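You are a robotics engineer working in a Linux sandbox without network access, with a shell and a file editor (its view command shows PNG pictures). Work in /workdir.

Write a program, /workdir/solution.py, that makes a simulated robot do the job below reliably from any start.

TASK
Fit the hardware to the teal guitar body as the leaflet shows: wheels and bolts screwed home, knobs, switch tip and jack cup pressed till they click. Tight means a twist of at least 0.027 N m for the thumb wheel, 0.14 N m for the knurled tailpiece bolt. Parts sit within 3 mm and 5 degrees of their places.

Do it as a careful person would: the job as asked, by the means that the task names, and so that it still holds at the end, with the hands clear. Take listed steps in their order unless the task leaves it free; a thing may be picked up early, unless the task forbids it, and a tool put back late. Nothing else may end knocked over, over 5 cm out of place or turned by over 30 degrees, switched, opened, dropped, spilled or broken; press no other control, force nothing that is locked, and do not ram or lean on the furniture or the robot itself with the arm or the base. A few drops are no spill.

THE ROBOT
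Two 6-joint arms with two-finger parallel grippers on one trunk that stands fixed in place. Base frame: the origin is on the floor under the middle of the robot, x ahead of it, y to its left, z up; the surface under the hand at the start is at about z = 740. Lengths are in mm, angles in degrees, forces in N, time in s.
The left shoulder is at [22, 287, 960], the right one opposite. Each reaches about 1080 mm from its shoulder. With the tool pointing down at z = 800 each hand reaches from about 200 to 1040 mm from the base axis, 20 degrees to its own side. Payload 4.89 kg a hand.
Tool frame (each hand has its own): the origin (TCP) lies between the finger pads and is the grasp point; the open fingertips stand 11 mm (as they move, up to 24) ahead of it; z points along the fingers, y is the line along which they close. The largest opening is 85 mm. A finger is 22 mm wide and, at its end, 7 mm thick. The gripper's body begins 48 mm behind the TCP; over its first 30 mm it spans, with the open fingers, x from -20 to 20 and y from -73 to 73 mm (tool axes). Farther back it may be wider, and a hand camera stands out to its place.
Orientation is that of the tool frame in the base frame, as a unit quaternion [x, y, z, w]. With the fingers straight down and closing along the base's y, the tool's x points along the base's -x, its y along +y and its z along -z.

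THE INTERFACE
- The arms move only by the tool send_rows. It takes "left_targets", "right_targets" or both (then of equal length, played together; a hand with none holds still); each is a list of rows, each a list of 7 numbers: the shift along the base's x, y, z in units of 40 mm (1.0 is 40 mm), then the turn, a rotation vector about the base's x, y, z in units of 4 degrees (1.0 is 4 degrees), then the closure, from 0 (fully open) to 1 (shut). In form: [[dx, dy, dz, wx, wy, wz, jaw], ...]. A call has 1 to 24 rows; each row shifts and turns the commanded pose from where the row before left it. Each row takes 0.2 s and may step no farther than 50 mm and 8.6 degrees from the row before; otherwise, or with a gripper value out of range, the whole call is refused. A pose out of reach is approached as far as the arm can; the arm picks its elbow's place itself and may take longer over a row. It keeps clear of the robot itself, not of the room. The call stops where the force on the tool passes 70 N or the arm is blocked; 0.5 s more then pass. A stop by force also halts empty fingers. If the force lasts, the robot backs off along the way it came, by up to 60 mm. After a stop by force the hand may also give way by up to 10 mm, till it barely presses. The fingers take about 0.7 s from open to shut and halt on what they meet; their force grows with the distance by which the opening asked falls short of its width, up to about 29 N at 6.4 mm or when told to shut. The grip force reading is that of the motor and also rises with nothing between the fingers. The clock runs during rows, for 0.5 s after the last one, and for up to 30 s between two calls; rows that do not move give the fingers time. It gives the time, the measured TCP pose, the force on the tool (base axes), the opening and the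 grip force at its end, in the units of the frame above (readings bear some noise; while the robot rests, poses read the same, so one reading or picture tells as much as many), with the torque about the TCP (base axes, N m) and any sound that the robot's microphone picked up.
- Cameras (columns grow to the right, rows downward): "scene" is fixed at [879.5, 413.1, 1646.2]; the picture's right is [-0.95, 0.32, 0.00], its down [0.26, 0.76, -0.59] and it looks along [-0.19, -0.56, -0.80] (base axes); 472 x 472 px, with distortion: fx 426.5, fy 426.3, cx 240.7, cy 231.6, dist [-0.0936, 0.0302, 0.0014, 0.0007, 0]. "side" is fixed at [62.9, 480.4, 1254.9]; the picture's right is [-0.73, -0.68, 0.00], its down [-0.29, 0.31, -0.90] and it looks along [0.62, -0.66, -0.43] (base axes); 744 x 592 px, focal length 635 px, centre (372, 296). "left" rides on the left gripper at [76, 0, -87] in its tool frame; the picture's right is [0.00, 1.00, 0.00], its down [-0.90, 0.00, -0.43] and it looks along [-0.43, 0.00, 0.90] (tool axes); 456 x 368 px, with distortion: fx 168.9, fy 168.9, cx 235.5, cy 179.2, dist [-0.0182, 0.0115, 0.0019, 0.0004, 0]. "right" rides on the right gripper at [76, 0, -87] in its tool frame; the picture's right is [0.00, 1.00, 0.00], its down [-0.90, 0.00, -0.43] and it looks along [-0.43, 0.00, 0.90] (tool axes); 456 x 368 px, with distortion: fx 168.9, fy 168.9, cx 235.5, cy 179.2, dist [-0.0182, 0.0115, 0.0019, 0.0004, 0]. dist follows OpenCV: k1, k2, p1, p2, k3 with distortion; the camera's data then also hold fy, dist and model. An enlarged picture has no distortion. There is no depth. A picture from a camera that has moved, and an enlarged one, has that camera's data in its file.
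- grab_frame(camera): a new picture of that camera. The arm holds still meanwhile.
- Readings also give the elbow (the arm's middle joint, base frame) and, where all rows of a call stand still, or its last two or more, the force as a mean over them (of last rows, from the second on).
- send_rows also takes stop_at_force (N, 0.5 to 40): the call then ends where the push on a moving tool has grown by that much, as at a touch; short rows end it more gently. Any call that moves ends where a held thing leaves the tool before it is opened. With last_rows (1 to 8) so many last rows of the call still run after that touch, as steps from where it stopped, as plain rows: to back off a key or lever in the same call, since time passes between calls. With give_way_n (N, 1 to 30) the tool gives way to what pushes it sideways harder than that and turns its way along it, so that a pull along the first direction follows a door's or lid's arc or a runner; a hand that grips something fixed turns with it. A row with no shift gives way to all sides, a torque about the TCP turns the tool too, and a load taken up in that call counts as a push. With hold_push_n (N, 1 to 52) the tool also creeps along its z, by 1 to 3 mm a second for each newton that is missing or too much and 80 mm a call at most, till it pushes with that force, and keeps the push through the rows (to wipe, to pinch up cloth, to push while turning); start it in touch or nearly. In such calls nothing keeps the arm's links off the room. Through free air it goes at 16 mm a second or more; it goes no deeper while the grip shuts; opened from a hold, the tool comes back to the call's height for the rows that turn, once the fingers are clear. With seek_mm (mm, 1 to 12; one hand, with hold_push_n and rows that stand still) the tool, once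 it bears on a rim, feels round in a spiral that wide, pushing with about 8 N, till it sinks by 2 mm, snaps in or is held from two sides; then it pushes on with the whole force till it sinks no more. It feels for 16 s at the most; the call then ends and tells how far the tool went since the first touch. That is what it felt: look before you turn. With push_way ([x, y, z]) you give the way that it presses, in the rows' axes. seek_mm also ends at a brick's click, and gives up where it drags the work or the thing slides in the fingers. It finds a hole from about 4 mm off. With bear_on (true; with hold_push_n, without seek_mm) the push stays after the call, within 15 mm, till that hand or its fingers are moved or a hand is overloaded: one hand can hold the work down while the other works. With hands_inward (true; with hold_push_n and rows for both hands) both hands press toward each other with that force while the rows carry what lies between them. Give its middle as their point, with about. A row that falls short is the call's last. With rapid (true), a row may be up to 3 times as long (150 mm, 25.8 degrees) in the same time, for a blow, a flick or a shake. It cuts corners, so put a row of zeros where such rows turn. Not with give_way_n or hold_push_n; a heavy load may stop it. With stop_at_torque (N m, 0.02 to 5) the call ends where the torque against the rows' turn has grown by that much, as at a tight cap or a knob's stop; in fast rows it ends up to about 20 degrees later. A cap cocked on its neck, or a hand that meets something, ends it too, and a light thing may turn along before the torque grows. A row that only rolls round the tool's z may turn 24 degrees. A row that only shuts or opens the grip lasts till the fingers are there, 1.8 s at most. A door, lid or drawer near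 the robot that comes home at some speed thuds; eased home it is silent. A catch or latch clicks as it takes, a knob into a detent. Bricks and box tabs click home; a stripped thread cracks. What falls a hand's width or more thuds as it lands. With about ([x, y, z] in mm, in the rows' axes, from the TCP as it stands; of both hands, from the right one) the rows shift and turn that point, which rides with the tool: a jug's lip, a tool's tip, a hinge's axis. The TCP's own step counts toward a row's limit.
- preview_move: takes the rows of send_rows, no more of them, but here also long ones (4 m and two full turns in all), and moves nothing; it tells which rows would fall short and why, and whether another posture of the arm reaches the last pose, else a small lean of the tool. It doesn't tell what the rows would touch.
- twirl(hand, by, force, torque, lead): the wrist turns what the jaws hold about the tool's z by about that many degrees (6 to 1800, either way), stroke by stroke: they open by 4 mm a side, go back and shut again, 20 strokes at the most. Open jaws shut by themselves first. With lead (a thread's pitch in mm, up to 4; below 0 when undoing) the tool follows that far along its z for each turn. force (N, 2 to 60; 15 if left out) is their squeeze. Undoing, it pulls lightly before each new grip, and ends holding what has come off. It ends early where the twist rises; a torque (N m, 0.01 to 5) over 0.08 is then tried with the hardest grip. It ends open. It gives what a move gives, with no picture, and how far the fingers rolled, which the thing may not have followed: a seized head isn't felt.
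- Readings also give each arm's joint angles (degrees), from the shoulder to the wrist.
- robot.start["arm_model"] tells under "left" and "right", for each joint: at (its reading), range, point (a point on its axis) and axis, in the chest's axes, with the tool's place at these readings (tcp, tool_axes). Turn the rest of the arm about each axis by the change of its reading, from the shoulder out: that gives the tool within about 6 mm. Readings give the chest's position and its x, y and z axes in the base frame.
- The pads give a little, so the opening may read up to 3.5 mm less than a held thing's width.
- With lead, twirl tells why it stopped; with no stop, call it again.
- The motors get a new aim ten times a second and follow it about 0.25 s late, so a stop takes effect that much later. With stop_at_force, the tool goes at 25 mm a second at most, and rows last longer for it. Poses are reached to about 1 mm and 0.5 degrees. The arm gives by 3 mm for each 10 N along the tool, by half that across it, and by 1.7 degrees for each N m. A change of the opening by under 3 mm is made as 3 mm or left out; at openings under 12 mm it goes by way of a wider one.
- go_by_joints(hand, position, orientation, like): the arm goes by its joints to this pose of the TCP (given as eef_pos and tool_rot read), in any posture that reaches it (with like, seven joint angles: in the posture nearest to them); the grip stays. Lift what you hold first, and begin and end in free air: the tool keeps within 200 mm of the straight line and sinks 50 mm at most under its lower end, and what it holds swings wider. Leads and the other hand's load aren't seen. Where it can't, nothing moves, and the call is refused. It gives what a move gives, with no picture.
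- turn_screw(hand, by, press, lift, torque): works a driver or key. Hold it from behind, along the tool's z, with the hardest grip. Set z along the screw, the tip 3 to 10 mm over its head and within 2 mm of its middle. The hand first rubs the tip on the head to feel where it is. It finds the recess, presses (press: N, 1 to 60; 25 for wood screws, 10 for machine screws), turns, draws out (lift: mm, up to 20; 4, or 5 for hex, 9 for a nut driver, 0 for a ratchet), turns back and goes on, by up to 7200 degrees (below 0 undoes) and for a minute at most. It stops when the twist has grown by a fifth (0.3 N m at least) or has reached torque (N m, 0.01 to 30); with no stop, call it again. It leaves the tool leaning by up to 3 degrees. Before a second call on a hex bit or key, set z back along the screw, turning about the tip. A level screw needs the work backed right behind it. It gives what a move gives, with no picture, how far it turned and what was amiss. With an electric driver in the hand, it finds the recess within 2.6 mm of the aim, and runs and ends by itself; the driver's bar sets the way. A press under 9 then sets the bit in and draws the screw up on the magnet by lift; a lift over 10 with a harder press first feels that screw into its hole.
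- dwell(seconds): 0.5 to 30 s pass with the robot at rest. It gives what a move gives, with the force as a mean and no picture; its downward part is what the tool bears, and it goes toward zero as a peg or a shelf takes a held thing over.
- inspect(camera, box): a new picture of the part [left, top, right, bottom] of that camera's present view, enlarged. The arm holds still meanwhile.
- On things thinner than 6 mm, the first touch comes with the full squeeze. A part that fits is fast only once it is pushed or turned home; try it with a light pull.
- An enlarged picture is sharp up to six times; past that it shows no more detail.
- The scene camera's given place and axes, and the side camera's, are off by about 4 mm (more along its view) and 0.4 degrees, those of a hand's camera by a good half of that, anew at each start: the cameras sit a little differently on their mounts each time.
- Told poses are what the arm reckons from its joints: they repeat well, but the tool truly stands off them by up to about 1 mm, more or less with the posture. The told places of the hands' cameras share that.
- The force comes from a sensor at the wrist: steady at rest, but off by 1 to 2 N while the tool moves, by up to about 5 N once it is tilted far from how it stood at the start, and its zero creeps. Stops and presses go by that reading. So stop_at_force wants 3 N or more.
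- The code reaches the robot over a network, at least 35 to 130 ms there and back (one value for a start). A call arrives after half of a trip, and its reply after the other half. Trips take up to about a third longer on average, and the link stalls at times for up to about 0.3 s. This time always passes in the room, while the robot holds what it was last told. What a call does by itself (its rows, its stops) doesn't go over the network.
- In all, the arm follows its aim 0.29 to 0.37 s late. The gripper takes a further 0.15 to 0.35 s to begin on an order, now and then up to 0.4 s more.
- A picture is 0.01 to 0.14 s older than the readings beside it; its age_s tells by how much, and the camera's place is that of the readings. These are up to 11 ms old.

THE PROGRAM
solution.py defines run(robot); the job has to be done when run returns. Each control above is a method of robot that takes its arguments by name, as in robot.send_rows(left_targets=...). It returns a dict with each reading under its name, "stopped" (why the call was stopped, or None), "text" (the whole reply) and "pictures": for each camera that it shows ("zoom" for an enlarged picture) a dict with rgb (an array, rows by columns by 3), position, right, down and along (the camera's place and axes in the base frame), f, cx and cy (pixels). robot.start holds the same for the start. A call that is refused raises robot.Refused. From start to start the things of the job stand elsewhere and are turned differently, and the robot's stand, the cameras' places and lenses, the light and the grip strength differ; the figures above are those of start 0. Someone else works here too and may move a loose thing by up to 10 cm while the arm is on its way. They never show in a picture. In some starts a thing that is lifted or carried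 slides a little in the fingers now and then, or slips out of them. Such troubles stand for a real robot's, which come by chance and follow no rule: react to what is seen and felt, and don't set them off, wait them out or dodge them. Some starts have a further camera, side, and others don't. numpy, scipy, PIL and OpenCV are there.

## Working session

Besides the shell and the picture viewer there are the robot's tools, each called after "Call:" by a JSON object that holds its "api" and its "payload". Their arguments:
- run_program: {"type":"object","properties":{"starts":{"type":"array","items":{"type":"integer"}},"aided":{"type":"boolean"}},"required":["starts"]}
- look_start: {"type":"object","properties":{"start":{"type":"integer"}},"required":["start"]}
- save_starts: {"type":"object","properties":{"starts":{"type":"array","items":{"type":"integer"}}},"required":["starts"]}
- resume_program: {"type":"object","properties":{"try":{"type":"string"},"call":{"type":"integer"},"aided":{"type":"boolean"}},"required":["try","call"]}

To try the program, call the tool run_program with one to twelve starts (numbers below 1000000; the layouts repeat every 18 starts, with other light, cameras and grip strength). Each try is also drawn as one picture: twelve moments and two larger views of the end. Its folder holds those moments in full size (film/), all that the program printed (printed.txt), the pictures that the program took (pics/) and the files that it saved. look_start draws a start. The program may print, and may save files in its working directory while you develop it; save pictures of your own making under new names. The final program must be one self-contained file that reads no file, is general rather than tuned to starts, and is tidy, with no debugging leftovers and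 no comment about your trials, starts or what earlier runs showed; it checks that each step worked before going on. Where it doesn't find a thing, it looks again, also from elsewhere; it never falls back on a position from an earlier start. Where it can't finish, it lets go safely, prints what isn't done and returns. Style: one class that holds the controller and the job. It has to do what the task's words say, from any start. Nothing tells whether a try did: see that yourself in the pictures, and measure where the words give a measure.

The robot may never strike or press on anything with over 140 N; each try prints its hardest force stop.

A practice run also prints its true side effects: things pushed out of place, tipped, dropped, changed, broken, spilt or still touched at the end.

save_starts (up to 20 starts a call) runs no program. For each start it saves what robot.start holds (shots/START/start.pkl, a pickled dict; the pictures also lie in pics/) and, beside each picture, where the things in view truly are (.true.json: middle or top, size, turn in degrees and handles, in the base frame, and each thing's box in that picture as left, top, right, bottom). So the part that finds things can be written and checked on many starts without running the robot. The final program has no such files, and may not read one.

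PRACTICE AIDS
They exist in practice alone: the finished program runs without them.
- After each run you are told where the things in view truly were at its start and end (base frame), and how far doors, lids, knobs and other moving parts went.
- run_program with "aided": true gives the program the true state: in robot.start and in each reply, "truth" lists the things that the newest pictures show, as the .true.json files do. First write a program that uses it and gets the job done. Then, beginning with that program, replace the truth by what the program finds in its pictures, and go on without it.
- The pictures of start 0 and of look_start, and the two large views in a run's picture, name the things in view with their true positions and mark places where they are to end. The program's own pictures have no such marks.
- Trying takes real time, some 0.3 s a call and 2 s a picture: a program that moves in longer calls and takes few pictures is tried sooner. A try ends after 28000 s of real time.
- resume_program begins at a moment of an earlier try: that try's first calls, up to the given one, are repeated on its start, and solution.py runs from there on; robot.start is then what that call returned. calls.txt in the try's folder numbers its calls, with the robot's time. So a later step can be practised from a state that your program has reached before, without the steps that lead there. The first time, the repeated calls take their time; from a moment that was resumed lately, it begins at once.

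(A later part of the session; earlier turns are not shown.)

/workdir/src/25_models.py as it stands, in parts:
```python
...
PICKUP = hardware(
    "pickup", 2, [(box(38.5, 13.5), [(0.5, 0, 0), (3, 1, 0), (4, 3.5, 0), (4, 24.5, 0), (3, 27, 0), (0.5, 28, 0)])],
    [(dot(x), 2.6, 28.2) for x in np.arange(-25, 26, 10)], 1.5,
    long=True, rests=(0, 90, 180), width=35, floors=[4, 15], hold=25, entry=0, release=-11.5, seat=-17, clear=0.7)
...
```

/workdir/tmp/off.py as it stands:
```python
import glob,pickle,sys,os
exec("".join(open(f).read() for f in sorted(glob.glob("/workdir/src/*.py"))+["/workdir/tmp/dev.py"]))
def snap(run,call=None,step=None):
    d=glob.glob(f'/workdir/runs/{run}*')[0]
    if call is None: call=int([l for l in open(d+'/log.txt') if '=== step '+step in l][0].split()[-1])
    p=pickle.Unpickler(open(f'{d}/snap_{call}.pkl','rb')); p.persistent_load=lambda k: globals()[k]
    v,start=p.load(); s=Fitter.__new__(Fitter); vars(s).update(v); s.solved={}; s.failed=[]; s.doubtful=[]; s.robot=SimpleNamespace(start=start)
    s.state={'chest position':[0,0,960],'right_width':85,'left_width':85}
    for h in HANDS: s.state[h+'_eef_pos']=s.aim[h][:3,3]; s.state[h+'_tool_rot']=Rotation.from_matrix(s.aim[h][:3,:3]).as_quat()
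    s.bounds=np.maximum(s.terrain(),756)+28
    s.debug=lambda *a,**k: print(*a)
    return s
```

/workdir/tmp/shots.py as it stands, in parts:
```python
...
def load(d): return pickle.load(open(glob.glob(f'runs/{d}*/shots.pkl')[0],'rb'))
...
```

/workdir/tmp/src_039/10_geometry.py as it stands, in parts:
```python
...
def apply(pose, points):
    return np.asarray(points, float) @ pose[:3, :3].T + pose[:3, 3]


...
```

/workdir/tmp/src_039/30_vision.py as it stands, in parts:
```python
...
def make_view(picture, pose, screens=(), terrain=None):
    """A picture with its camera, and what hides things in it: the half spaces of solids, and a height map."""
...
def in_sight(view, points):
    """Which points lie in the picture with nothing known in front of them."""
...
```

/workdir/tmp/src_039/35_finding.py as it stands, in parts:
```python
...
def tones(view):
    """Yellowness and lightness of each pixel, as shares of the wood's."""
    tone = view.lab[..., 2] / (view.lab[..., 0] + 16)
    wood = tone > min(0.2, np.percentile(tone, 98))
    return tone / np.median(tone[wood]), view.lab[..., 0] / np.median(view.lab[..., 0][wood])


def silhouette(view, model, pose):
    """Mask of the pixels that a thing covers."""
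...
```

```bash
cd /workdir && for r in 042_start305 040_start307 040_start315; do echo "== $r"; grep -n -i -B9 -A3 "passed\|70 N\|limit\|blocked\|overload" runs/$r/log.txt | grep -v "off \[" | cut -c1-230 | head -60; done
```

```text
== 042_start305
274-[39] sight switch ring [-8.3  11.93  0.46] 0.0 0.9
275-  #207 t370/1 r 1  [690.6, -74.3, 852.8] [0.0, -0.1, -0.2] F[-0.5, -0.6, -0.1] Tz0.0 w38.8 g0.1 
276-  #208 t370/1 r 2  [683.0, -62.3, 821.7] [0.0, 0.0, -0.2] F[-0.4, 0.2, 1.1] Tz-0.01 w38.8 g0.1 
277-  #209 t372/1 r 2  [683.0, -62.2, 814.5] [0.0, 0.0, -0.2] F[0.0, -0.1, -0.4] Tz0.0 w38.8 g0.0 
279-  #210 t373/2 r 7 {'stop_at_force': 3} [683.3, -62.2, 807.6] [0.0, 0.0, -0.2] F[-0.7, -0.1, 0.7] Tz0.01 w38.8 g0.1 stopped in row 6 (rightF's lin
280-  #211 t375/3 r 3  [683.3, -62.2, 807.4] [0.0, -0.1, 0.0] F[-2.7, 0.8, 14.2] Tz0.02 w39.6 g1.7 
281-  #212 t376/5 r 1  [683.4, -61.8, 808.0] [-0.0, -0.2, 0.1] F[-2.8, 0.0, 15.0] Tz0.0 w34.0 g2.1 
282-  #213 t378/3 r 1  [683.6, -61.6, 810.0] [-0.0, -0.6, 0.2] F[-1.1, 0.1, 18.7] Tz0.0 w30.8 g3.8 
283:  #214 t379/3 r 1  [683.8, -62.9, 811.0] [-0.0, -0.1, 0.1] F[-0.7, -0.3, 2.3] Tz0.0 w0.0 g35.1 stops so far: 1, the hardest at 70 N | stopped in row 1 (right hand): the force on the tool passed its limit at 70 N (the readings 
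284:  #215 t380/2 r 2  [683.8, -63.0, 821.2] [-0.0, -0.1, 0.1] F[-0.6, -0.7, 0.0] Tz-0.02 w0.0 g36.7 stops so far: 1, the hardest at 70 N
285:  #216 t382/2 r 1  [683.8, -63.0, 821.2] [-0.0, -0.1, 0.1] F[-0.6, -0.4, 0.0] Tz-0.02 w42.4 g0.0 stops so far: 1, the hardest at 70 N
286:  #217 t383/1 r 2  [684.1, -63.1, 841.4] [-0.0, -0.1, 0.1] F[-0.3, 0.3, -0.8] Tz0.0 w42.4 g0.1 stops so far: 1, the hardest at 70 N
287- VARIANT t0p7fast 0 7 (0,)
288- yaws [0, 30, -30, 60, -60, 90, -90, 120, -120, 150]
289:  #218 t385/2 r 2  [682.9, -62.6, 852.3] [-0.0, -0.1, 0.1] F[0.0, -0.1, -1.9] Tz-0.01 w42.4 g0.0 stops so far: 1, the hardest at 70 N
291-[40] sight switch ring [0.67 5.62 0.45] 0.0 0.94
292:  #220 t387/1 r 1  [682.9, -62.7, 852.3] [-0.0, -0.1, 0.1] F[-0.4, -0.2, -1.3] Tz-0.01 w38.4 g0.0 stops so far: 1, the hardest at 70 N
293:  #221 t388/1 r 2  [683.5, -56.9, 821.1] [0.0, 0.1, 0.0] F[0.2, -0.3, 0.1] Tz0.0 w38.4 g0.0 stops so far: 1, the hardest at 70 N
294:  #222 t389/1 r 2  [683.7, -56.7, 813.5] [0.0, 0.1, 0.0] F[0.3, -0.2, 0.8] Tz0.01 w38.4 g0.1 stops so far: 1, the hardest at 70 N
296:  #223 t390/3 r 7 {'stop_at_force': 3} [683.5, -56.7, 807.6] [0.0, 0.1, 0.0] F[0.5, -0.3, 1.0] Tz0.01 w38.4 g0.0 stops so far: 1, the hardest at 70 N | stopped in row 6 (rightF's lin
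297:  #224 t392/3 r 3  [683.4, -56.4, 807.4] [0.0, 0.0, -0.1] F[-3.5, -1.7, 14.7] Tz-0.02 w38.8 g2.1 stops so far: 1, the hardest at 70 N
298:  #225 t397/15 r 1  [684.7, -55.8, 810.8] [-0.0, -0.3, 0.2] F[-2.2, 1.3, 20.2] Tz-0.02 w0.0 g15.2 stops so far: 1, the hardest at 70 N
299:  #226 t399/3 r 2  [683.1, -57.3, 811.6] [0.0, -0.1, -0.1] F[-0.6, -0.1, 0.0] Tz-0.01 w0.4 g0.0 stops so far: 1, the hardest at 70 N | stopped in row 2 (right hand): the held thing left the tool; the commanded pose is now the 
300:  #227 t400/2 r 1  [683.2, -57.3, 811.6] [0.0, -0.1, -0.1] F[-0.7, -0.1, 0.0] Tz0.0 w42.4 g0.0 stops so far: 1, the hardest at 70 N
301:  #228 t401/1 r 2  [683.0, -57.2, 831.9] [0.0, -0.1, -0.1] F[-1.1, 0.5, -1.0] Tz-0.02 w42.4 g0.0 stops so far: 1, the hardest at 70 N
== 040_start307
735-  #559 t1113/1 r 2  [722.8, -156.8, 823.1] [-14.9, 0.0, 0.0] F[0.3, -0.9, 0.1] Tz0.01 w49.3 g0.0 
736-  #560 t1115/1 r 1  [722.8, -156.8, 823.0] [-14.9, 0.0, 0.0] F[-0.1, -0.8, 0.0] Tz0.0 w38.4 g0.0 
737-  #561 t1116/1 r 2  [722.7, -156.6, 817.3] [-14.9, 0.0, 0.0] F[0.0, -0.4, 0.0] Tz-0.02 w38.4 g0.1 
739-  #562 t1118/3 r 5 {'stop_at_force': 5} [722.5, -156.7, 807.6] [-14.9, 0.0, 0.0] F[0.3, -0.4, 0.7] Tz0.01 w38.4 g0.0 stopped in row 5 (rightF's lin
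740-  #563 t1119/3 r 1  [722.8, -156.3, 807.5] [-14.9, 0.0, 0.0] F[-5.7, -0.5, 14.6] Tz0.0 w39.1 g2.2 
741-  #564 t1120/3 r 1  [722.8, -156.3, 807.5] [-14.9, 0.0, 0.0] F[-5.9, -0.4, 14.5] Tz0.01 w39.1 g2.8 
742-  #565 t1121/3 r 1  [723.0, -156.3, 808.0] [-14.8, -0.1, 0.1] F[-3.5, -1.5, 15.3] Tz0.02 w34.0 g4.1 
743-  #566 t1122/3 r 1  [723.7, -156.4, 810.2] [-14.8, -0.3, 0.0] F[-4.4, -1.4, 19.5] Tz0.01 w28.6 g5.8 
744:  #567 t1124/4 r 1  [723.6, -157.3, 810.9] [-14.8, -0.1, -0.1] F[-0.4, -0.3, -0.5] Tz0.0 w0.0 g28.2 stops so far: 1, the hardest at 70 N | stopped in row 1 (right hand): the force on the tool passed its limit at 70 N (the read
745:  #568 t1125/2 r 1  [723.7, -157.3, 810.5] [-14.8, -0.2, -0.1] F[0.1, -0.9, -0.5] Tz0.0 w49.0 g0.1 stops so far: 1, the hardest at 70 N
746- TROUBLE the fingers did not close on it
747- === step switch ring 3 call 568
748:  #569 t1127/1 r 3  [723.7, -157.2, 850.3] [-14.8, -0.2, -0.1] F[0.2, -1.0, -0.4] Tz-0.01 w49.0 g0.1 stops so far: 1, the hardest at 70 N
749:  #570 t1130/3 r 10  [736.7, -321.6, 1095.0] [-0.2, -0.2, 0.2] F[0.3, -0.5, -0.4] Tz-0.03 w85.3 g0.1 stops so far: 1, the hardest at 70 N
751-[129] body [-0.38  0.14  0.56] 0.24 0.69 0.56
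752:  #572 t1136/5 r 10  [793.0, -470.7, 858.6] [-0.2, 0.0, 0.2] F[0.0, -0.2, -0.1] Tz0.01 w40.8 g0.1 stops so far: 1, the hardest at 70 N
754-[130] on site switch ring [1.29 0.79 3.08] 0.0 0.09
755:  #574 t1140/2 r 12  [748.0, -155.9, 1070.2] [0.2, -0.0, 0.2] F[-0.3, -0.6, -0.7] Tz-0.02 w85.3 g0.1 stops so far: 1, the hardest at 70 N
757-[131] survey [ 722.91 -156.82  740.  ]
758:  #579 t1147/3 r 11  [723.2, -148.4, 898.9] [-59.8, -0.1, -0.4] F[-0.1, -1.0, 0.2] Tz-0.02 w85.3 g0.1 stops so far: 1, the hardest at 70 N
760:  #581 t1152/3 r 21  [722.6, -155.4, 899.5] [60.0, 0.1, -0.1] F[0.1, -0.2, -0.3] Tz0.01 w85.3 g0.1 stops so far: 1, the hardest at 70 N
762-[133] examine switch ring [ 725.18 -152.34  786.04] 0.0 0.9 0.92 1.86
763- enter switch ring [ 725.18 -152.34  786.04] 0.0 2.76
764- plan right [15.  0. -0.] [ 725.18 -152.34  808.64] 49.0 True 0.0
765:  #583 t1157/3 r 9  [725.5, -152.5, 853.8] [15.3, 0.3, 0.0] F[0.0, -0.5, -0.2] Tz0.0 w49.3 g0.1 stops so far: 1, the hardest at 70 N
767-[134] sight switch ring [-0.17  0.04  0.61] 0.0 0.92
768:  #585 t1158/1 r 2  [725.4, -152.5, 823.5] [14.8, -0.1, -0.2] F[0.3, -0.5, -0.2] Tz0.02 w49.3 g0.0 stops so far: 1, the hardest at 70 N
769:  #586 t1160/1 r 1  [725.4, -152.5, 823.4] [14.8, -0.1, -0.2] F[0.2, -0.8, -0.3] Tz0.01 w38.4 g0.0 stops so far: 1, the hardest at 70 N
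770:  #587 t1161/1 r 2  [725.5, -152.6, 817.2] [14.8, -0.1, -0.2] F[-0.1, -1.0, 0.1] Tz0.02 w38.4 g0.1 stops so far: 1, the hardest at 70 N
772:  #588 t1163/2 r 5 {'stop_at_force': 5} [725.9, -152.4, 807.8] [14.8, -0.1, -0.2] F[-0.1, -0.2, 0.3] Tz0.01 w38.4 g0.8 stops so far: 1, the hardest at 70 N | stopped in row 5 (rightF's lin
773:  #589 t1164/2 r 1  [725.8, -152.1, 807.6] [14.9, -0.1, -0.1] F[-3.5, -1.2, 14.0] Tz0.03 w38.8 g1.9 stops so far: 1, the hardest at 70 N
774:  #590 t1165/2 r 1  [725.8, -152.1, 807.6] [14.9, -0.1, -0.1] F[-3.4, -1.6, 13.9] Tz0.02 w38.8 g2.2 stops so far: 1, the hardest at 70 N
775:  #591 t1167/4 r 1  [726.2, -151.8, 809.4] [14.9, -0.3, -0.2] F[-2.5, -2.0, 17.8] Tz-0.02 w34.0 g2.8 stops so far: 1, the hardest at 70 N
776:  #592 t1168/2 r 1  [726.2, -151.8, 810.4] [14.9, -0.5, 0.1] F[-2.1, -2.7, 19.3] Tz-0.02 w28.6 g5.4 stops so far: 1, the hardest at 70 N
777:  #593 t1174/13 r 1  [726.4, -151.8, 810.8] [14.9, -0.3, -0.3] F[-3.0, -2.0, 19.8] Tz0.0 w0.0 g5.4 stops so far: 1, the hardest at 70 N
778:  #594 t1176/5 r 1  [726.4, -152.3, 810.9] [15.1, -0.2, -0.3] F[0.0, -0.5, -0.3] Tz-0.02 w49.3 g0.1 stops so far: 1, the hardest at 70 N
779- TROUBLE the fingers did not close on it
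780- === step switch ring 4 call 594
781:  #595 t1178/1 r 3  [725.2, -151.7, 840.2] [15.1, 0.0, -0.1] F[-0.1, -0.5, -0.7] Tz-0.01 w49.3 g0.1 stops so far: 1, the hardest at 70 N
782:  #596 t1181/3 r 10  [736.6, -322.4, 1095.1] [0.2, -0.2, 0.2] F[-0.4, 0.1, -0.4] Tz0.0 w85.3 g0.0 stops so far: 1, the hardest at 70 N
784-[135] body [ 0.09 -0.2   0.47] 0.22 0.7 0.56
785:  #598 t1188/5 r 10  [792.8, -470.5, 859.0] [0.2, -0.1, 0.2] F[0.3, -0.5, -0.5] Tz0.01 w41.1 g0.0 stops so far: 1, the hardest at 70 N
787-[136] on site switch ring [1.65 0.9  2.9 ] 0.0 0.1
788:  #600 t1191/3 r 12  [749.7, -151.0, 1069.5] [-0.2, -0.0, -0.3] F[0.0, -0.9, -0.2] Tz-0.01 w85.3 g0.2 stops so far: 1, the hardest at 70 N
790-[137] survey [ 725.01 -152.31  740.  ]
791:  #605 t1198/4 r 11  [722.3, -143.7, 898.8] [-59.7, 0.1, -0.2] F[0.1, -0.6, 0.0] Tz-0.01 w85.3 g0.1 stops so far: 1, the hardest at 70 N
793:  #607 t1204/3 r 21  [721.8, -152.0, 899.5] [59.7, -0.0, -0.2] F[-0.1, -0.5, -0.3] Tz-0.01 w85.3 g0.1 stops so far: 1, the hardest at 70 N
795-[139] examine switch ring [ 724.62 -148.12  785.73] 0.0 0.9 0.91 1.86
796- enter switch ring [ 724.62 -148.12  785.73] 0.0 2.76
797- plan right [-30.  -0.   0.] [ 724.62 -148.12  808.33] 49.0 True 0.0
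798:  #609 t1210/3 r 16  [725.2, -148.6, 853.1] [-30.0, 0.2, -0.1] F[-0.5, -0.6, -0.3] Tz0.03 w49.3 g0.0 stops so far: 1, the hardest at 70 N
800-[140] sight switch ring [-0.18  0.18  0.83] 0.0 0.94
801:  #611 t1212/1 r 2  [724.3, -148.7, 823.3] [-29.9, -0.1, -0.1] F[-0.2, -0.7, 0.0] Tz0.02 w49.3 g0.1 stops so far: 1, the hardest at 70 N
802:  #612 t1213/1 r 1  [724.2, -148.7, 823.4] [-29.9, -0.1, -0.1] F[-0.3, -0.5, -0.2] Tz0.02 w38.4 g0.1 stops so far: 1, the hardest at 70 N
803:  #613 t1214/1 r 2  [724.3, -148.6, 817.3] [-29.9, -0.1, -0.1] F[0.2, -0.5, 0.4] Tz0.02 w38.4 g0.0 stops so far: 1, the hardest at 70 N
805:  #614 t1216/2 r 5 {'stop_at_force': 5} [724.8, -148.6, 807.8] [-29.9, -0.1, 0.0] F[0.3, -0.9, 0.8] Tz0.0 w38.4 g0.1 stops so far: 1, the hardest at 70 N | stopped in row 5 (rightF's lin
806:  #615 t1217/2 r 1  [725.0, -148.3, 807.6] [-29.9, -0.1, -0.1] F[-2.6, -1.2, 14.1] Tz0.02 w39.1 g2.4 stops so far: 1, the hardest at 70 N
807:  #616 t1218/2 r 1  [725.0, -148.3, 807.6] [-29.9, -0.1, -0.1] F[-2.8, -1.3, 14.5] Tz0.01 w39.1 g1.9 stops so far: 1, the hardest at 70 N
808:  #617 t1219/2 r 1  [725.5, -147.6, 807.9] [-29.9, -0.4, -0.0] F[-2.4, -0.9, 15.5] Tz0.02 w34.0 g3.1 stops so far: 1, the hardest at 70 N
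809:  #618 t1221/2 r 1  [725.5, -147.9, 809.9] [-29.9, -0.6, 0.1] F[-2.2, -0.8, 19.7] Tz-0.03 w30.3 g5.9 stops so far: 1, the hardest at 70 N
== 040_start315
900-  #708 t1312/1 r 2  [737.6, -260.9, 824.0] [59.9, -0.1, 0.1] F[-0.4, 0.9, 0.1] Tz-0.01 w49.2 g0.0 
901-  #709 t1313/1 r 1  [737.7, -260.9, 823.8] [59.9, -0.1, 0.1] F[-0.3, 1.0, 0.0] Tz-0.01 w38.4 g0.0 
902-  #710 t1314/1 r 2  [737.8, -260.9, 817.8] [59.9, -0.1, 0.1] F[-0.3, 0.5, 0.1] Tz-0.02 w38.4 g0.1 
904-  #711 t1316/2 r 5 {'stop_at_force': 5} [737.9, -260.9, 808.2] [59.9, -0.1, -0.1] F[-0.6, 0.9, 1.3] Tz-0.02 w38.4 g0.1 stopped in row 5 (rightF's lin
905-  #712 t1317/2 r 1  [738.2, -261.1, 808.0] [59.9, -0.1, -0.1] F[-3.4, -0.2, 14.8] Tz-0.01 w39.1 g2.2 
906-  #713 t1318/2 r 1  [738.2, -261.1, 808.0] [59.9, -0.1, -0.1] F[-3.1, -0.4, 14.7] Tz-0.02 w39.1 g2.6 
907-  #714 t1319/2 r 1  [738.2, -261.1, 808.6] [59.9, -0.1, -0.1] F[-2.5, -0.3, 16.1] Tz-0.01 w34.1 g3.3 
908-  #715 t1320/2 r 1  [738.3, -260.5, 810.8] [59.9, -0.1, -0.2] F[-3.2, -0.5, 20.8] Tz-0.01 w30.0 g6.3 
909:  #716 t1322/2 r 1  [738.3, -259.8, 811.4] [59.9, -0.1, -0.1] F[-1.2, 0.6, 4.3] Tz-0.02 w0.0 g0.8 stops so far: 1, the hardest at 70 N | stopped in row 1 (right hand): the force on the tool passed its limit at 70 N (the readin
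910:  #717 t1323/3 r 1  [738.3, -259.6, 811.0] [59.9, -0.1, -0.1] F[-0.4, 1.1, -0.5] Tz-0.03 w49.2 g0.0 stops so far: 1, the hardest at 70 N
911- TROUBLE the fingers did not close on it
912- === step switch ring 6 call 717
913:  #718 t1325/1 r 3  [738.2, -259.4, 851.2] [59.9, -0.1, -0.1] F[-0.4, 0.7, -0.3] Tz-0.04 w49.2 g0.1 stops so far: 1, the hardest at 70 N
914:  #719 t1328/2 r 11  [786.9, -220.9, 1095.6] [0.0, -0.3, 0.0] F[-0.4, 1.0, -0.5] Tz-0.02 w85.2 g0.1 stops so far: 1, the hardest at 70 N
916-[157] body [ 0.03  0.06 -0.33] -0.27 0.61 0.52
917:  #721 t1334/4 r 10  [841.7, -370.3, 858.6] [0.0, -0.1, 0.0] F[-0.3, 0.5, 0.0] Tz-0.03 w41.5 g0.1 stops so far: 1, the hardest at 70 N
919-[158] on site switch ring [ 2.04 -0.21  3.02] 0.0 0.11
920:  #723 t1337/2 r 9  [762.6, -259.5, 1070.1] [0.0, -0.1, 0.0] F[-0.7, 0.4, 0.2] Tz-0.03 w85.2 g0.1 stops so far: 1, the hardest at 70 N
922-[159] survey [ 737.78 -260.56  740.  ]
923:  #728 t1343/3 r 5  [654.4, -222.4, 1070.3] [0.0, -0.2, 0.0] F[-0.3, 0.6, 0.0] Tz-0.04 w85.2 g0.1 stops so far: 1, the hardest at 70 N
925-[160] survey [ 629.93 -223.01  740.  ]
926:  #733 t1349/4 r 11  [781.7, -321.4, 915.0] [-60.0, 0.3, -0.3] F[-0.5, 1.3, 0.3] Tz-0.01 w85.2 g0.1 stops so far: 1, the hardest at 70 N
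928:  #735 t1354/4 r 21  [780.2, -328.9, 915.1] [59.8, 0.1, 0.1] F[-0.5, 0.8, 0.2] Tz-0.02 w85.2 g0.1 stops so far: 1, the hardest at 70 N
930-[162] examine switch ring [ 776.48 -320.5   814.1 ] 108.38 0.05 0.47 1.17
931:  #737 t1361/6 r 21  [786.6, -321.4, 915.2] [-59.9, 0.1, 0.1] F[-0.2, 0.8, -0.2] Tz-0.02 w85.2 g0.0 stops so far: 1, the hardest at 70 N
933:  #739 t1366/5 r 21  [784.8, -328.8, 915.0] [60.0, 0.1, 0.2] F[-0.9, 0.6, 0.0] Tz-0.03 w85.2 g0.0 stops so far: 1, the hardest at 70 N
935-[164] examine switch ring [ 776.54 -320.25  815.34] 108.37 0.04 0.47 1.13
936:  #741 t1373/7 r 21  [731.0, -318.8, 925.3] [-59.7, 0.2, 0.1] F[-0.3, 0.6, 0.1] Tz-0.03 w85.2 g0.0 stops so far: 1, the hardest at 70 N
938:  #743 t1378/4 r 21  [729.2, -326.1, 925.6] [59.7, 0.1, 0.1] F[-0.2, 0.6, -0.2] Tz-0.02 w85.2 g0.1 stops so far: 1, the hardest at 70 N
940-[166] examine switch ring [ 734.66 -320.44  814.72] 108.07 0.05 0.47 1.12
941:  #745 t1383/4 r 12  [876.8, -223.5, 1069.6] [-0.2, -10.1, 0.1] F[-1.0, 0.3, 0.0] Tz-0.02 w85.2 g0.1 stops so far: 1, the hardest at 70 N
943-[167] survey [ 909.93 -224.33  740.  ]
944:  #750 t1390/4 r 12  [740.5, -254.9, 902.7] [-60.0, 0.1, -0.2] F[-0.2, 0.8, -0.1] Tz-0.01 w85.2 g0.1 stops so far: 1, the hardest at 70 N
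946:  #752 t1395/5 r 21  [739.2, -262.6, 902.9] [60.1, -0.0, -0.2] F[-0.2, 1.0, -0.2] Tz-0.03 w85.2 g0.0 stops so far: 1, the hardest at 70 N
948-[169] examine switch ring [ 742.07 -261.21  786.03] 0.0 0.79 0.85 1.86
949- enter switch ring [ 742.07 -261.21  786.03] 0.0 2.65
950- plan right [-75.   0.   0.] [ 742.07 -261.21  808.63] 49.0 True 0.0
951:  #754 t1403/5 r 24  [742.1, -260.9, 853.3] [-74.9, -0.1, -0.1] F[-0.5, 0.6, 0.3] Tz-0.02 w49.2 g0.0 stops so far: 1, the hardest at 70 N
953-[170] sight switch ring [-0.24  0.23  0.94] 0.0 0.91
954:  #756 t1404/1 r 2  [742.2, -260.6, 824.0] [-74.9, -0.1, -0.1] F[-0.5, 1.1, 0.2] Tz-0.01 w49.2 g0.0 stops so far: 1, the hardest at 70 N
955:  #757 t1405/1 r 1  [742.3, -260.7, 823.6] [-74.9, -0.1, -0.1] F[-0.7, 1.0, -0.1] Tz-0.01 w38.4 g0.1 stops so far: 1, the hardest at 70 N
956:  #758 t1406/1 r 2  [742.2, -260.5, 817.2] [-74.9, -0.1, -0.1] F[-0.2, 0.6, 0.1] Tz0.0 w38.4 g0.0 stops so far: 1, the hardest at 70 N
958:  #759 t1408/3 r 5 {'stop_at_force': 5} [742.7, -260.6, 808.3] [-74.9, 0.0, -0.2] F[-0.6, 0.7, 1.2] Tz0.0 w38.4 g0.1 stops so far: 1, the hardest at 70 N | stopped in row 5 (rightF's lin
959:  #760 t1409/2 r 1  [742.9, -260.5, 808.1] [-74.9, -0.0, 0.2] F[-1.0, 1.3, 14.3] Tz-0.03 w38.9 g1.4 stops so far: 1, the hardest at 70 N
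960:  #761 t1410/2 r 1  [742.8, -260.5, 808.1] [-74.9, -0.1, 0.1] F[-1.0, 1.0, 14.1] Tz-0.03 w38.9 g1.2 stops so far: 1, the hardest at 70 N
961:  #762 t1412/3 r 1  [742.2, -260.6, 808.6] [-74.8, -0.1, 0.1] F[-4.5, 0.0, 15.3] Tz0.0 w34.1 g3.6 stops so far: 1, the hardest at 70 N
962:  #763 t1413/2 r 1  [742.4, -261.0, 810.5] [-74.8, -0.2, 0.1] F[-6.0, -0.2, 21.1] Tz-0.01 w30.0 g5.4 stops so far: 1, the hardest at 70 N
963:  #764 t1414/3 r 1  [743.1, -260.9, 811.4] [-74.8, 0.1, 0.1] F[-1.4, 1.1, 2.0] Tz-0.01 w0.0 g24.4 stops so far: 1, the hardest at 70 N | stopped in row 1 (right hand): the held thing left the tool; the commanded pose is now th
964:  #765 t1416/3 r 1  [743.2, -261.0, 810.8] [-74.8, -0.0, 0.2] F[-0.5, 0.7, -0.5] Tz-0.01 w48.7 g0.1 stops so far: 1, the hardest at 70 N
965- TROUBLE the fingers did not close on it
966- === step switch ring 7 call 765
967:  #766 t1418/1 r 3  [742.7, -261.0, 851.1] [-74.8, -0.0, 0.2] F[-0.4, 0.3, -0.7] Tz-0.03 w48.7 g0.1 stops so far: 1, the hardest at 70 N
968:  #767 t1422/2 r 14  [787.4, -220.7, 1095.0] [-0.1, -0.3, 0.1] F[-0.2, 0.7, -0.4] Tz-0.02 w85.2 g0.0 stops so far: 1, the hardest at 70 N
970-[171] body [-0.02  0.02 -0.82] -0.3 0.61 0.51
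971:  #769 t1428/4 r 10  [842.0, -370.2, 858.2] [-0.2, -0.1, 0.1] F[-0.7, 0.6, 0.4] Tz-0.01 w41.3 g0.0 stops so far: 1, the hardest at 70 N
973-[172] on site switch ring [1.85 0.05 3.69] 0.0 0.11
974:  #771 t1431/2 r 9  [766.3, -260.7, 1069.9] [-0.2, -0.3, 0.1] F[-0.2, 0.3, -0.4] Tz-0.02 w85.2 g0.0 stops so far: 1, the hardest at 70 N
976-[173] survey [ 741.83 -260.98  740.  ]
977:  #776 t1436/3 r 5  [654.7, -222.0, 1070.0] [0.3, 0.3, 0.0] F[-0.1, 0.6, -0.4] Tz-0.01 w85.2 g0.0 stops so far: 1, the hardest at 70 N
979-[174] survey [ 629.87 -222.94  740.  ]
```

```bash
cd /workdir && cat tmp/t18.py; cat tmp/shots.py | head -40; for r in 300 302 308 315; do echo == $r; grep -n "step switch ring\|survey\|examine\|enter\|TROUBLE\|DROPPED\|sight" runs/040_start$r/log.txt | sed -n '/step switch ring/,$p' | cut -c1-120 | head -40; done
```

```text
exec(open('/workdir/tmp/off.py').read())
def view_of(e): return make_view(dict(rgb=e['rgb'],f=e['focal'],cx=e['centre'][0],cy=e['centre'][1]),e['pose'],e['screens'])
s=snap('038_start244',742); s.hand='right'
S=pickle.load(open('runs/038_start244/shots.pkl','rb'))
for k in (18,19,20):
    for p in s.suspects(view_of(S[k])): print(k,p.model.name,middle_of(p.model,p.pose),lean(p.pose),round(p.score,3))
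exec(open('/workdir/tmp/lib.py').read())
TOP_HOLE = shape([], [(dot(), 4.5, 13)], 0.5)
def load(d): return pickle.load(open(glob.glob(f'runs/{d}*/shots.pkl')[0],'rb'))
def view_of(e): return make_view(dict(rgb=e['rgb'],f=e['focal'],cx=e['centre'][0],cy=e['centre'][1]),e['pose'],e['screens'])
if __name__=='__main__':
    S=load(sys.argv[1]); n=int(sys.argv[2]); k=float(sys.argv[3]); ids=[]
    for a in sys.argv[4:] or ['0-999']:
        if a[0].isdigit(): b=a.split('-'); ids+=[i for i in range(int(b[0]),int(b[-1])+1) if i<len(S)]
        else: ids+=[i for i,e in enumerate(S) if a in e['name']]
    ims=[]
    for i in ids:
        e=S[i]; v=view_of(e); im=cv2.resize(v.rgb,None,fx=k,fy=k,interpolation=cv2.INTER_CUBIC)
        for m,p in e['fits']: draw(v,globals()[m],p,im,k)
        cv2.putText(im,f"{i} {e['name']}",(3,14),0,.5,(255,255,0),1); ims.append(im)
    sheet(ims,'tmp/a.png',n)
== 300
541: === step switch ring 0 call 401
545:[82] sight switch ring [ 0.56 -0.09 -0.03] 0.0 0.88
558: DROPPED tumbling switch ring [ 663.01 -344.34  839.58]
559: TROUBLE dropped on purpose
560: === step switch ring 1 call 414
570:[85] survey [ 663.01 -344.34  740.  ]
573:[86] survey [ 760.19 -273.52  740.  ]
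578:[88] examine switch ring [ 582.7  -422.3   783.78] 98.07 0.06 0.61 0.93
583:[90] examine switch ring [ 582.43 -436.19  785.28] 99.8 0.01 0.58 0.92
586:[91] survey [ 480.19 -274.05  740.  ]
591:[93] examine switch ring [ 441.23 -155.16  806.95] 75.04 0.0 0.0 0.81
594:[94] survey [ 800.7  -543.44  740.  ]
599:[96] examine switch ring [ 635.27 -442.32  791.56] 83.77 0.01 0.56 1.08
604:[98] examine switch ring [ 618.01 -418.32  784.53] 140.4 0.07 0.0 1.05
608:[99] survey [ 650.8  -593.73  740.  ]
613:[101] examine switch ring [ 580.17 -422.62  787.31] 80.38 0.0 0.59 1.64
618:[103] examine switch ring [ 579.78 -450.81  789.91] 79.76 0.02 0.47 1.34
621:[104] survey [ 490.7  -544.03  740.  ]
626:[106] examine switch ring [ 582.26 -372.11  801.13] 72.92 0.1 0.0 1.11
631:[108] examine switch ring [ 637.51 -448.8   784.23] 78.06 0.02 0.59 0.95
634:[109] survey [809.66   6.57 740.  ]
639:[111] examine switch ring [650.78 -47.02 799.62] 107.41 0.01 0.0 1.05
644:[113] examine switch ring [641.02 -42.69 766.42] 111.74 0.03 0.0 0.98
649:[115] examine switch ring [617.93 -47.12 758.25] 79.15 0.01 0.0 0.94
653:[116] survey [639.59  46.25 740.  ]
658:[118] examine switch ring [635.61 -44.19 803.49] 106.36 0.01 0.0 0.89
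661:[119] survey [459.66   5.91 740.  ]
666:[121] examine switch ring [608.27 -47.18 767.98] 90.72 0.0 0.0 1.24
671:[123] examine switch ring [618.62 -42.68 762.03] 76.35 0.0 0.0 1.17
676:[125] examine switch ring [566.16 -49.58 792.88] 111.91 0.01 0.34 0.78
679:[126] survey [809.15 276.57 740.  ]
684:[128] examine switch ring [642.89 310.82 754.75] 78.87 0.06 0.33 1.12
689:[130] examine switch ring [820.95 345.93 756.21] 100.93 0.0 0.56 0.95
692:[131] survey [509.15 276.   740.  ]
697:[133] examine switch ring [502.4  311.29 756.99] 77.16 0.03 0.39 1.08
702:[135] examine switch ring [532.69 314.54 756.92] 101.14 0.01 0.39 0.97
703: TROUBLE it is nowhere to be seen
704: === step switch ring 2 call 556
715:[138] survey [ 663.01 -344.34  740.  ]
718:[139] survey [ 759.91 -273.23  740.  ]
== 302
519: === step switch ring 0 call 391
524:[77] sight switch ring [1.   0.73 0.5 ] 0.0 0.87
533: DROPPED switch ring [ 839.9 -260.1  847.7]
534: TROUBLE dropped on purpose
535: === step switch ring 1 call 402
545:[80] survey [ 839.9 -260.1  740. ]
550:[82] examine switch ring [ 730.99 -311.8   783.73] 86.34 0.04 0.0 1.26
555:[84] examine switch ring [762.11 -92.81 803.18] 70.09 0.01 0.34 1.07
558:[85] survey [ 910.04 -173.57  740.  ]
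563:[87] examine switch ring [ 821.95 -190.6   786.03] 0.0 0.61 0.72 1.85
564: enter switch ring [ 821.95 -190.6   786.03] 0.0 2.46
568:[88] sight switch ring [-0.33  0.12  0.56] 0.0 0.81
580: TROUBLE the fingers did not close on it
581: === step switch ring 2 call 441
591:[91] survey [ 821.62 -190.48  740.  ]
596:[93] examine switch ring [744.49 -90.95 811.19] 119.36 0.01 0.0 1.01
599:[94] survey [ 909.71 -173.45  740.  ]
602:[95] survey [ 629.71 -173.74  740.  ]
607:[97] examine switch ring [ 782.85 -307.65  793.84] 76.42 0.26 0.68 0.88
610:[98] survey [ 949.99 -443.4   740.  ]
615:[100] examine switch ring [ 754.37 -368.59  758.31] 86.62 0.09 0.0 1.34
620:[102] examine switch ring [ 761.62 -368.71  757.97] 92.92 0.09 0.0 0.88
624:[103] survey [ 800.04 -493.56  740.  ]
629:[105] examine switch ring [ 697.26 -294.91  800.89] 137.99 0.01 0.0 1.35
634:[107] examine switch ring [ 771.48 -368.08  762.34] 85.01 0.24 0.0 1.26
639:[109] examine switch ring [ 925.74 -292.41  758.55] 108.62 0.0 0.51 1.12
642:[110] survey [ 639.99 -443.73  740.  ]
647:[112] examine switch ring [ 783.38 -342.83  784.8 ] 81.8 0.08 0.0 1.1
652:[114] examine switch ring [ 780.74 -342.95  786.53] 90.0 0.1 0.0 0.99
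656:[115] survey [959.42 106.61 740.  ]
661:[117] examine switch ring [758.8   35.01 783.41] 179.49 0.0 0.0 1.33
666:[119] examine switch ring [768.08  56.22 759.48] 77.72 0.02 0.36 1.24
669:[120] survey [789.37 146.43 740.  ]
674:[122] examine switch ring [919.65  34.72 757.45] 126.24 0.0 0.43 0.94
679:[124] examine switch ring [920.56  34.94 763.05] 68.52 0.0 0.43 0.92
682:[125] survey [609.42 106.24 740.  ]
687:[127] examine switch ring [756.21  57.08 759.09] 73.56 0.0 0.41 1.24
692:[129] examine switch ring [772.92  55.45 757.56] 104.16 0.02 0.36 1.07
697:[131] examine switch ring [768.5   56.93 760.37] 75.03 0.0 0.32 0.76
700:[132] survey [959.14 376.61 740.  ]
== 308
683: === step switch ring 0 call 526
687:[108] sight switch ring [-0.69 -0.6   0.03] 0.0 0.95
699: DROPPED tumbling switch ring [ 803.35 -164.22  844.17]
700: TROUBLE dropped on purpose
701: === step switch ring 1 call 538
711:[111] survey [ 803.35 -164.22  740.  ]
716:[113] examine switch ring [605.15  39.48 749.97] 167.38 0.07 0.0 1.34
719:[114] survey [ 908.04 -173.65  740.  ]
724:[116] examine switch ring [ 815.92 -129.    786.69] 0.0 0.68 0.79 1.81
725: enter switch ring [ 815.92 -129.    786.69] 0.0 2.49
729:[117] sight switch ring [-0.17  0.14  0.01] 0.0 0.9
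741: TROUBLE the fingers did not close on it
742: === step switch ring 2 call 573
752:[120] survey [ 815.75 -128.86  740.  ]
757:[122] examine switch ring [ 816.78 -120.76  785.93] 0.0 0.72 0.8 1.81
758: enter switch ring [ 816.78 -120.76  785.93] 0.0 2.53
762:[123] sight switch ring [-0.31 -0.22  0.7 ] 0.0 0.89
774: TROUBLE the fingers did not close on it
775: === step switch ring 3 call 599
785:[126] survey [ 816.47 -120.98  740.  ]
790:[128] examine switch ring [ 817.2  -121.3   786.29] 0.0 0.81 0.87 1.81
791: enter switch ring [ 817.2  -121.3   786.29] 0.0 2.62
795:[129] sight switch ring [-0.38 -0.25  0.62] 0.0 0.88
807: TROUBLE the fingers did not close on it
808: === step switch ring 4 call 625
818:[132] survey [ 816.83 -121.55  740.  ]
823:[134] examine switch ring [ 816.27 -118.68  786.55] 0.0 0.8 0.86 1.8
824: enter switch ring [ 816.27 -118.68  786.55] 0.0 2.6
828:[135] sight switch ring [-0.21  0.11  0.09] 0.0 0.87
840: TROUBLE the fingers did not close on it
841: === step switch ring 5 call 651
851:[138] survey [ 816.06 -118.57  740.  ]
856:[140] examine switch ring [644.65  48.42 759.03] 69.99 0.0 0.4 1.29
861:[142] examine switch ring [921.09  29.58 755.14] 64.4 0.01 0.37 1.17
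866:[144] examine switch ring [756.91  50.52 760.49] 90.0 0.0 0.0 0.93
869:[145] survey [ 908.   -173.72  740.  ]
874:[147] examine switch ring [ 731.01 -348.26  787.88] 100.97 0.0 0.44 1.13
877:[148] survey [ 628.   -174.07  740.  ]
882:[150] examine switch ring [588.8  -58.6  804.27] 75.31 0.0 0.0 1.21
887:[152] examine switch ring [597.32 -23.55 802.25] 89.83 0.0 0.0 1.19
== 315
659: === step switch ring 0 call 506
663:[104] sight switch ring [ 0.18 -0.26  0.44] 0.0 0.86
672: DROPPED switch ring [ 849.4 -346.3  847.5]
673: TROUBLE dropped on purpose
674: === step switch ring 1 call 516
684:[107] survey [ 849.4 -346.3  740. ]
689:[109] examine switch ring [ 729.8  -398.39  790.43] 79.4 0.2 0.65 1.39
694:[111] examine switch ring [ 783.74 -384.68  801.13] 104.66 0.1 0.48 1.27
699:[113] examine switch ring [ 786.   -366.79  784.61] 99.61 0.01 0.81 1.25
702:[114] survey [ 910.13 -224.29  740.  ]
707:[116] examine switch ring [ 835.15 -294.59  786.7 ] 0.0 0.77 0.85 1.85
708: enter switch ring [ 835.15 -294.59  786.7 ] 0.0 2.63
712:[117] sight switch ring [-0.28  0.11  0.27] 0.0 0.89
724: TROUBLE the fingers did not close on it
725: === step switch ring 2 call 559
735:[120] survey [ 834.87 -294.48  740.  ]
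740:[122] examine switch ring [ 728.   -394.68  800.04] 79.56 0.0 0.52 1.69
745:[124] examine switch ring [ 732.56 -373.99  786.2 ] 99.57 0.03 0.51 1.37
748:[125] survey [ 910.13 -224.32  740.  ]
753:[127] examine switch ring [ 835.24 -293.34  786.51] 0.0 0.79 0.85 1.86
754: enter switch ring [ 835.24 -293.34  786.51] 0.0 2.65
758:[128] sight switch ring [0.12 0.04 0.57] 0.0 0.89
770: TROUBLE the fingers did not close on it
771: === step switch ring 3 call 598
781:[131] survey [ 835.37 -293.3   740.  ]
786:[133] examine switch ring [ 835.12 -296.65  786.26] 0.0 0.76 0.82 1.87
787: enter switch ring [ 835.12 -296.65  786.26] 0.0 2.63
791:[134] sight switch ring [-0.15 -0.02  0.7 ] 0.0 0.88
803: TROUBLE the fingers did not close on it
804: === step switch ring 4 call 624
814:[137] survey [ 834.97 -296.67  740.  ]
819:[139] examine switch ring [ 835.06 -296.58  801.96] 90.0 0.81 0.87 1.44
820: enter switch ring [ 835.06 -296.58  801.96] 90.0 2.25
824:[140] sight switch ring [-0.12  0.36  0.52] 90.0 0.78
840:[141] survey [ 739.51 -259.11  740.  ]
845:[143] examine switch ring [ 783.28 -384.09  797.49] 100.94 0.01 0.85 1.14
848:[144] survey [ 630.27 -223.73  740.  ]
853:[146] examine switch ring [ 737.21 -259.45  786.39] 0.0 0.76 0.83 1.83
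854: enter switch ring [ 737.21 -259.45  786.39] 0.0 2.59
858:[147] sight switch ring [-0.05  0.36  0.52] 0.0 0.9
```

```bash
cd /workdir && python tmp/shots.py 040_start300 2 1 85 86 && cp tmp/a.png tmp/b.png && python tmp/shots.py 040_start315 2 1 107 159
```

```text
(no output)
```

View /workdir/tmp/b.png

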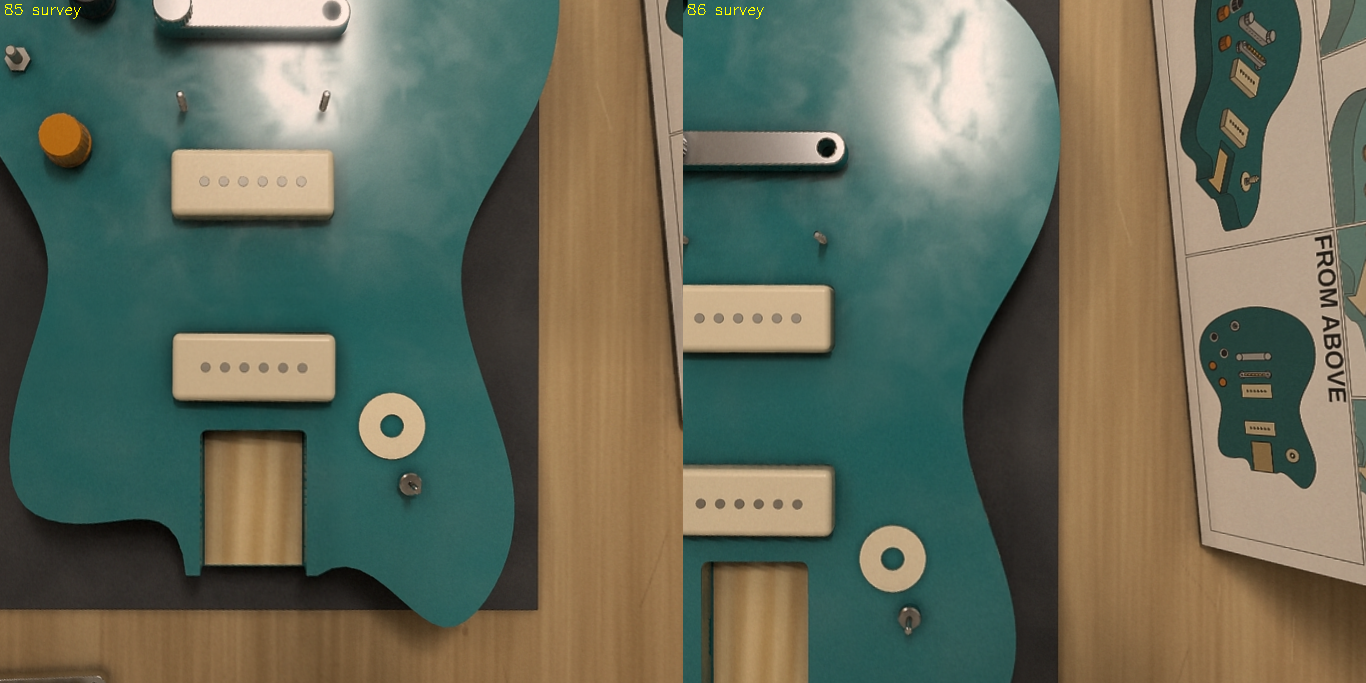

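View /workdir/tmp/a.png

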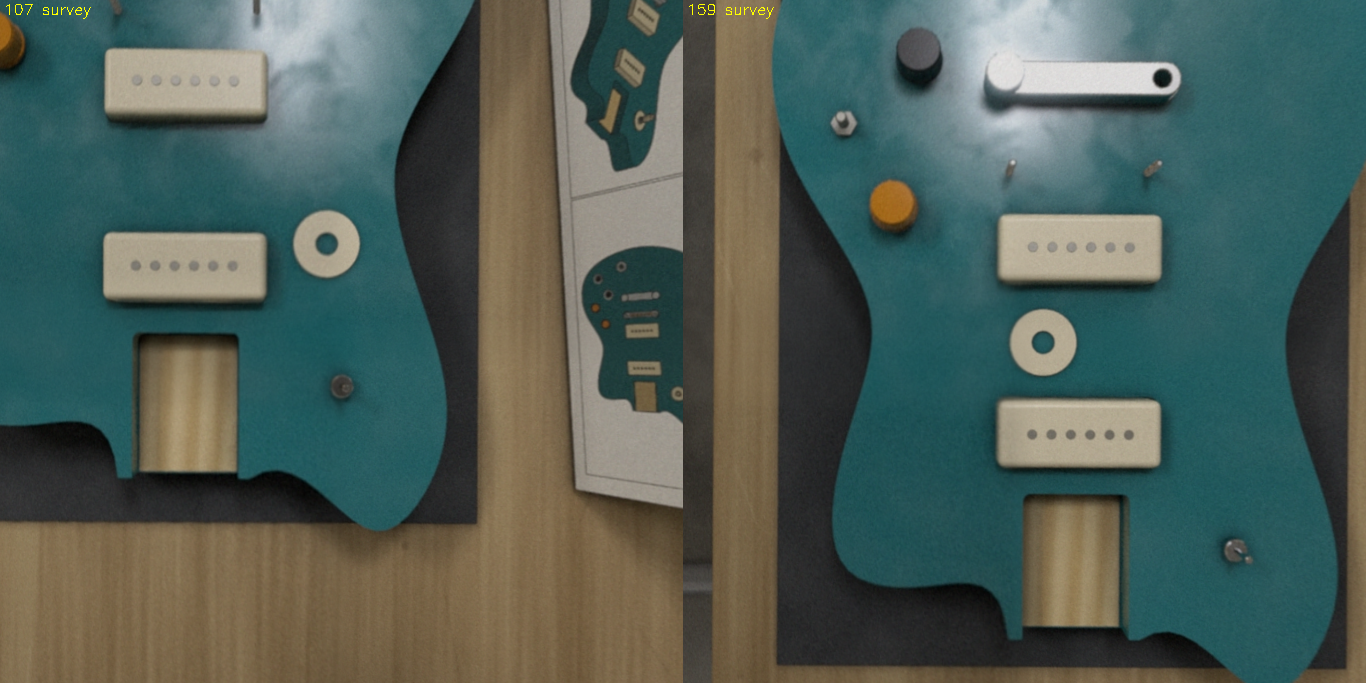

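```bash
cd /workdir && cat tmp/off.py; cat > tmp/t20.py <<'E'
exec(open('/workdir/tmp/off.py').read())
def view_of(e): return make_view(dict(rgb=e['rgb'],f=e['focal'],cx=e['centre'][0],cy=e['centre'][1]),e['pose'],e['screens'])
for d in sorted(glob.glob('runs/040_start*')+glob.glob('runs/033_start*')):
    S=pickle.load(open(d+'/shots.pkl','rb')); out=[]
    for k,e in enumerate(S):
        if e['name']!='survey': continue
        v=view_of(e); tone,light=tones(v)
        ps=[p for p,m in e['things'] if m=='PICKUP']
        if not ps:
            ps=[p for e2 in S[k:k+6] for p,m in e2['things'] if m=='PICKUP'][:2]
        for p in ps:
            if not in_sight(v,apply(p,PICKUP.points)).all(): continue
            m=cv2.erode(silhouette(v,PICKUP,p),np.ones((13,13)))>0
            w=(abs(tone-1)<0.12)
            out.append((np.median(tone[m]),np.median(light[m]),np.percentile(light[w],97)))
    o=np.array(out); print(d[-12:],len(o),o.min(0),np.median(o,0),o.max(0))
E
python tmp/t20.py
```

```text
import glob,pickle,sys,os
exec("".join(open(f).read() for f in sorted(glob.glob("/workdir/src/*.py"))+["/workdir/tmp/dev.py"]))
def snap(run,call=None,step=None):
    d=glob.glob(f'/workdir/runs/{run}*')[0]
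    if call is None: call=int([l for l in open(d+'/log.txt') if '=== step '+step in l][0].split()[-1])
    p=pickle.Unpickler(open(f'{d}/snap_{call}.pkl','rb')); p.persistent_load=lambda k: globals()[k]
    v,start=p.load(); s=Fitter.__new__(Fitter); vars(s).update(v); s.solved={}; s.failed=[]; s.doubtful=[]; s.robot=SimpleNamespace(start=start)
    s.state={'chest position':[0,0,960],'right_width':85,'left_width':85}
    for h in HANDS: s.state[h+'_eef_pos']=s.aim[h][:3,3]; s.state[h+'_tool_rot']=Rotation.from_matrix(s.aim[h][:3,:3]).as_quat()
    s.bounds=np.maximum(s.terrain(),756)+28
    s.debug=lambda *a,**k: print(*a)
    return s
033_start234 2 [0.54 1.46 1.26] [0.54 1.46 1.26] [0.54 1.47 1.26]
033_start235 3 [0.52 1.47 1.21] [0.53 1.51 1.24] [0.55 1.56 1.24]
033_start236 2 [0.47 1.57 1.24] [0.47 1.6  1.24] [0.47 1.63 1.24]
033_start237 6 [0.2  1.51 1.15] [0.39 1.57 1.21] [0.45 1.79 1.22]
033_start238 2 [0.51 1.54 1.22] [0.51 1.54 1.22] [0.51 1.55 1.22]
033_start240 2 [0.45 1.53 1.21] [0.46 1.56 1.21] [0.46 1.59 1.21]
033_start242 1 [0.58 1.45 1.12] [0.58 1.45 1.12] [0.58 1.45 1.12]
033_start243 2 [0.39 1.48 1.19] [0.4  1.52 1.19] [0.4  1.56 1.19]
033_start244 1 [0.49 1.44 1.15] [0.49 1.44 1.15] [0.49 1.44 1.15]
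033_start245 4 [0.53 1.44 1.18] [0.53 1.5  1.19] [0.54 1.55 1.24]
033_start247 2 [0.56 1.49 1.19] [0.57 1.51 1.22] [0.57 1.54 1.25]
033_start251 2 [0.58 1.49 1.19] [0.58 1.52 1.19] [0.58 1.54 1.19]
040_start300 19 [0.55 1.27 1.14] [0.62 1.51 1.15] [0.7  1.73 1.48]
040_start302 28 [0.49 1.22 1.12] [0.55 1.36 1.15] [0.58 1.51 1.25]
040_start303 10 [0.4  1.15 1.1 ] [0.56 1.4  1.21] [0.58 1.77 1.26]
040_start305 15 [0.17 1.39 1.13] [0.48 1.55 1.18] [0.54 1.61 1.28]
040_start307 13 [0.53 1.03 1.2 ] [0.57 1.46 1.24] [0.62 1.61 1.34]
040_start308 26 [0.43 1.26 1.13] [0.5  1.5  1.23] [0.53 1.79 1.41]
040_start310 6 [0.14 1.3  1.15] [0.4  1.38 1.2 ] [0.43 1.55 1.21]
040_start311 12 [0.47 1.09 1.17] [0.53 1.26 1.24] [0.55 1.61 1.36]
040_start313 16 [0.02 1.25 1.11] [0.43 1.5  1.15] [0.48 1.72 1.26]
040_start315 30 [0.39 1.32 1.12] [0.49 1.57 1.25] [0.52 1.82 1.33]
```

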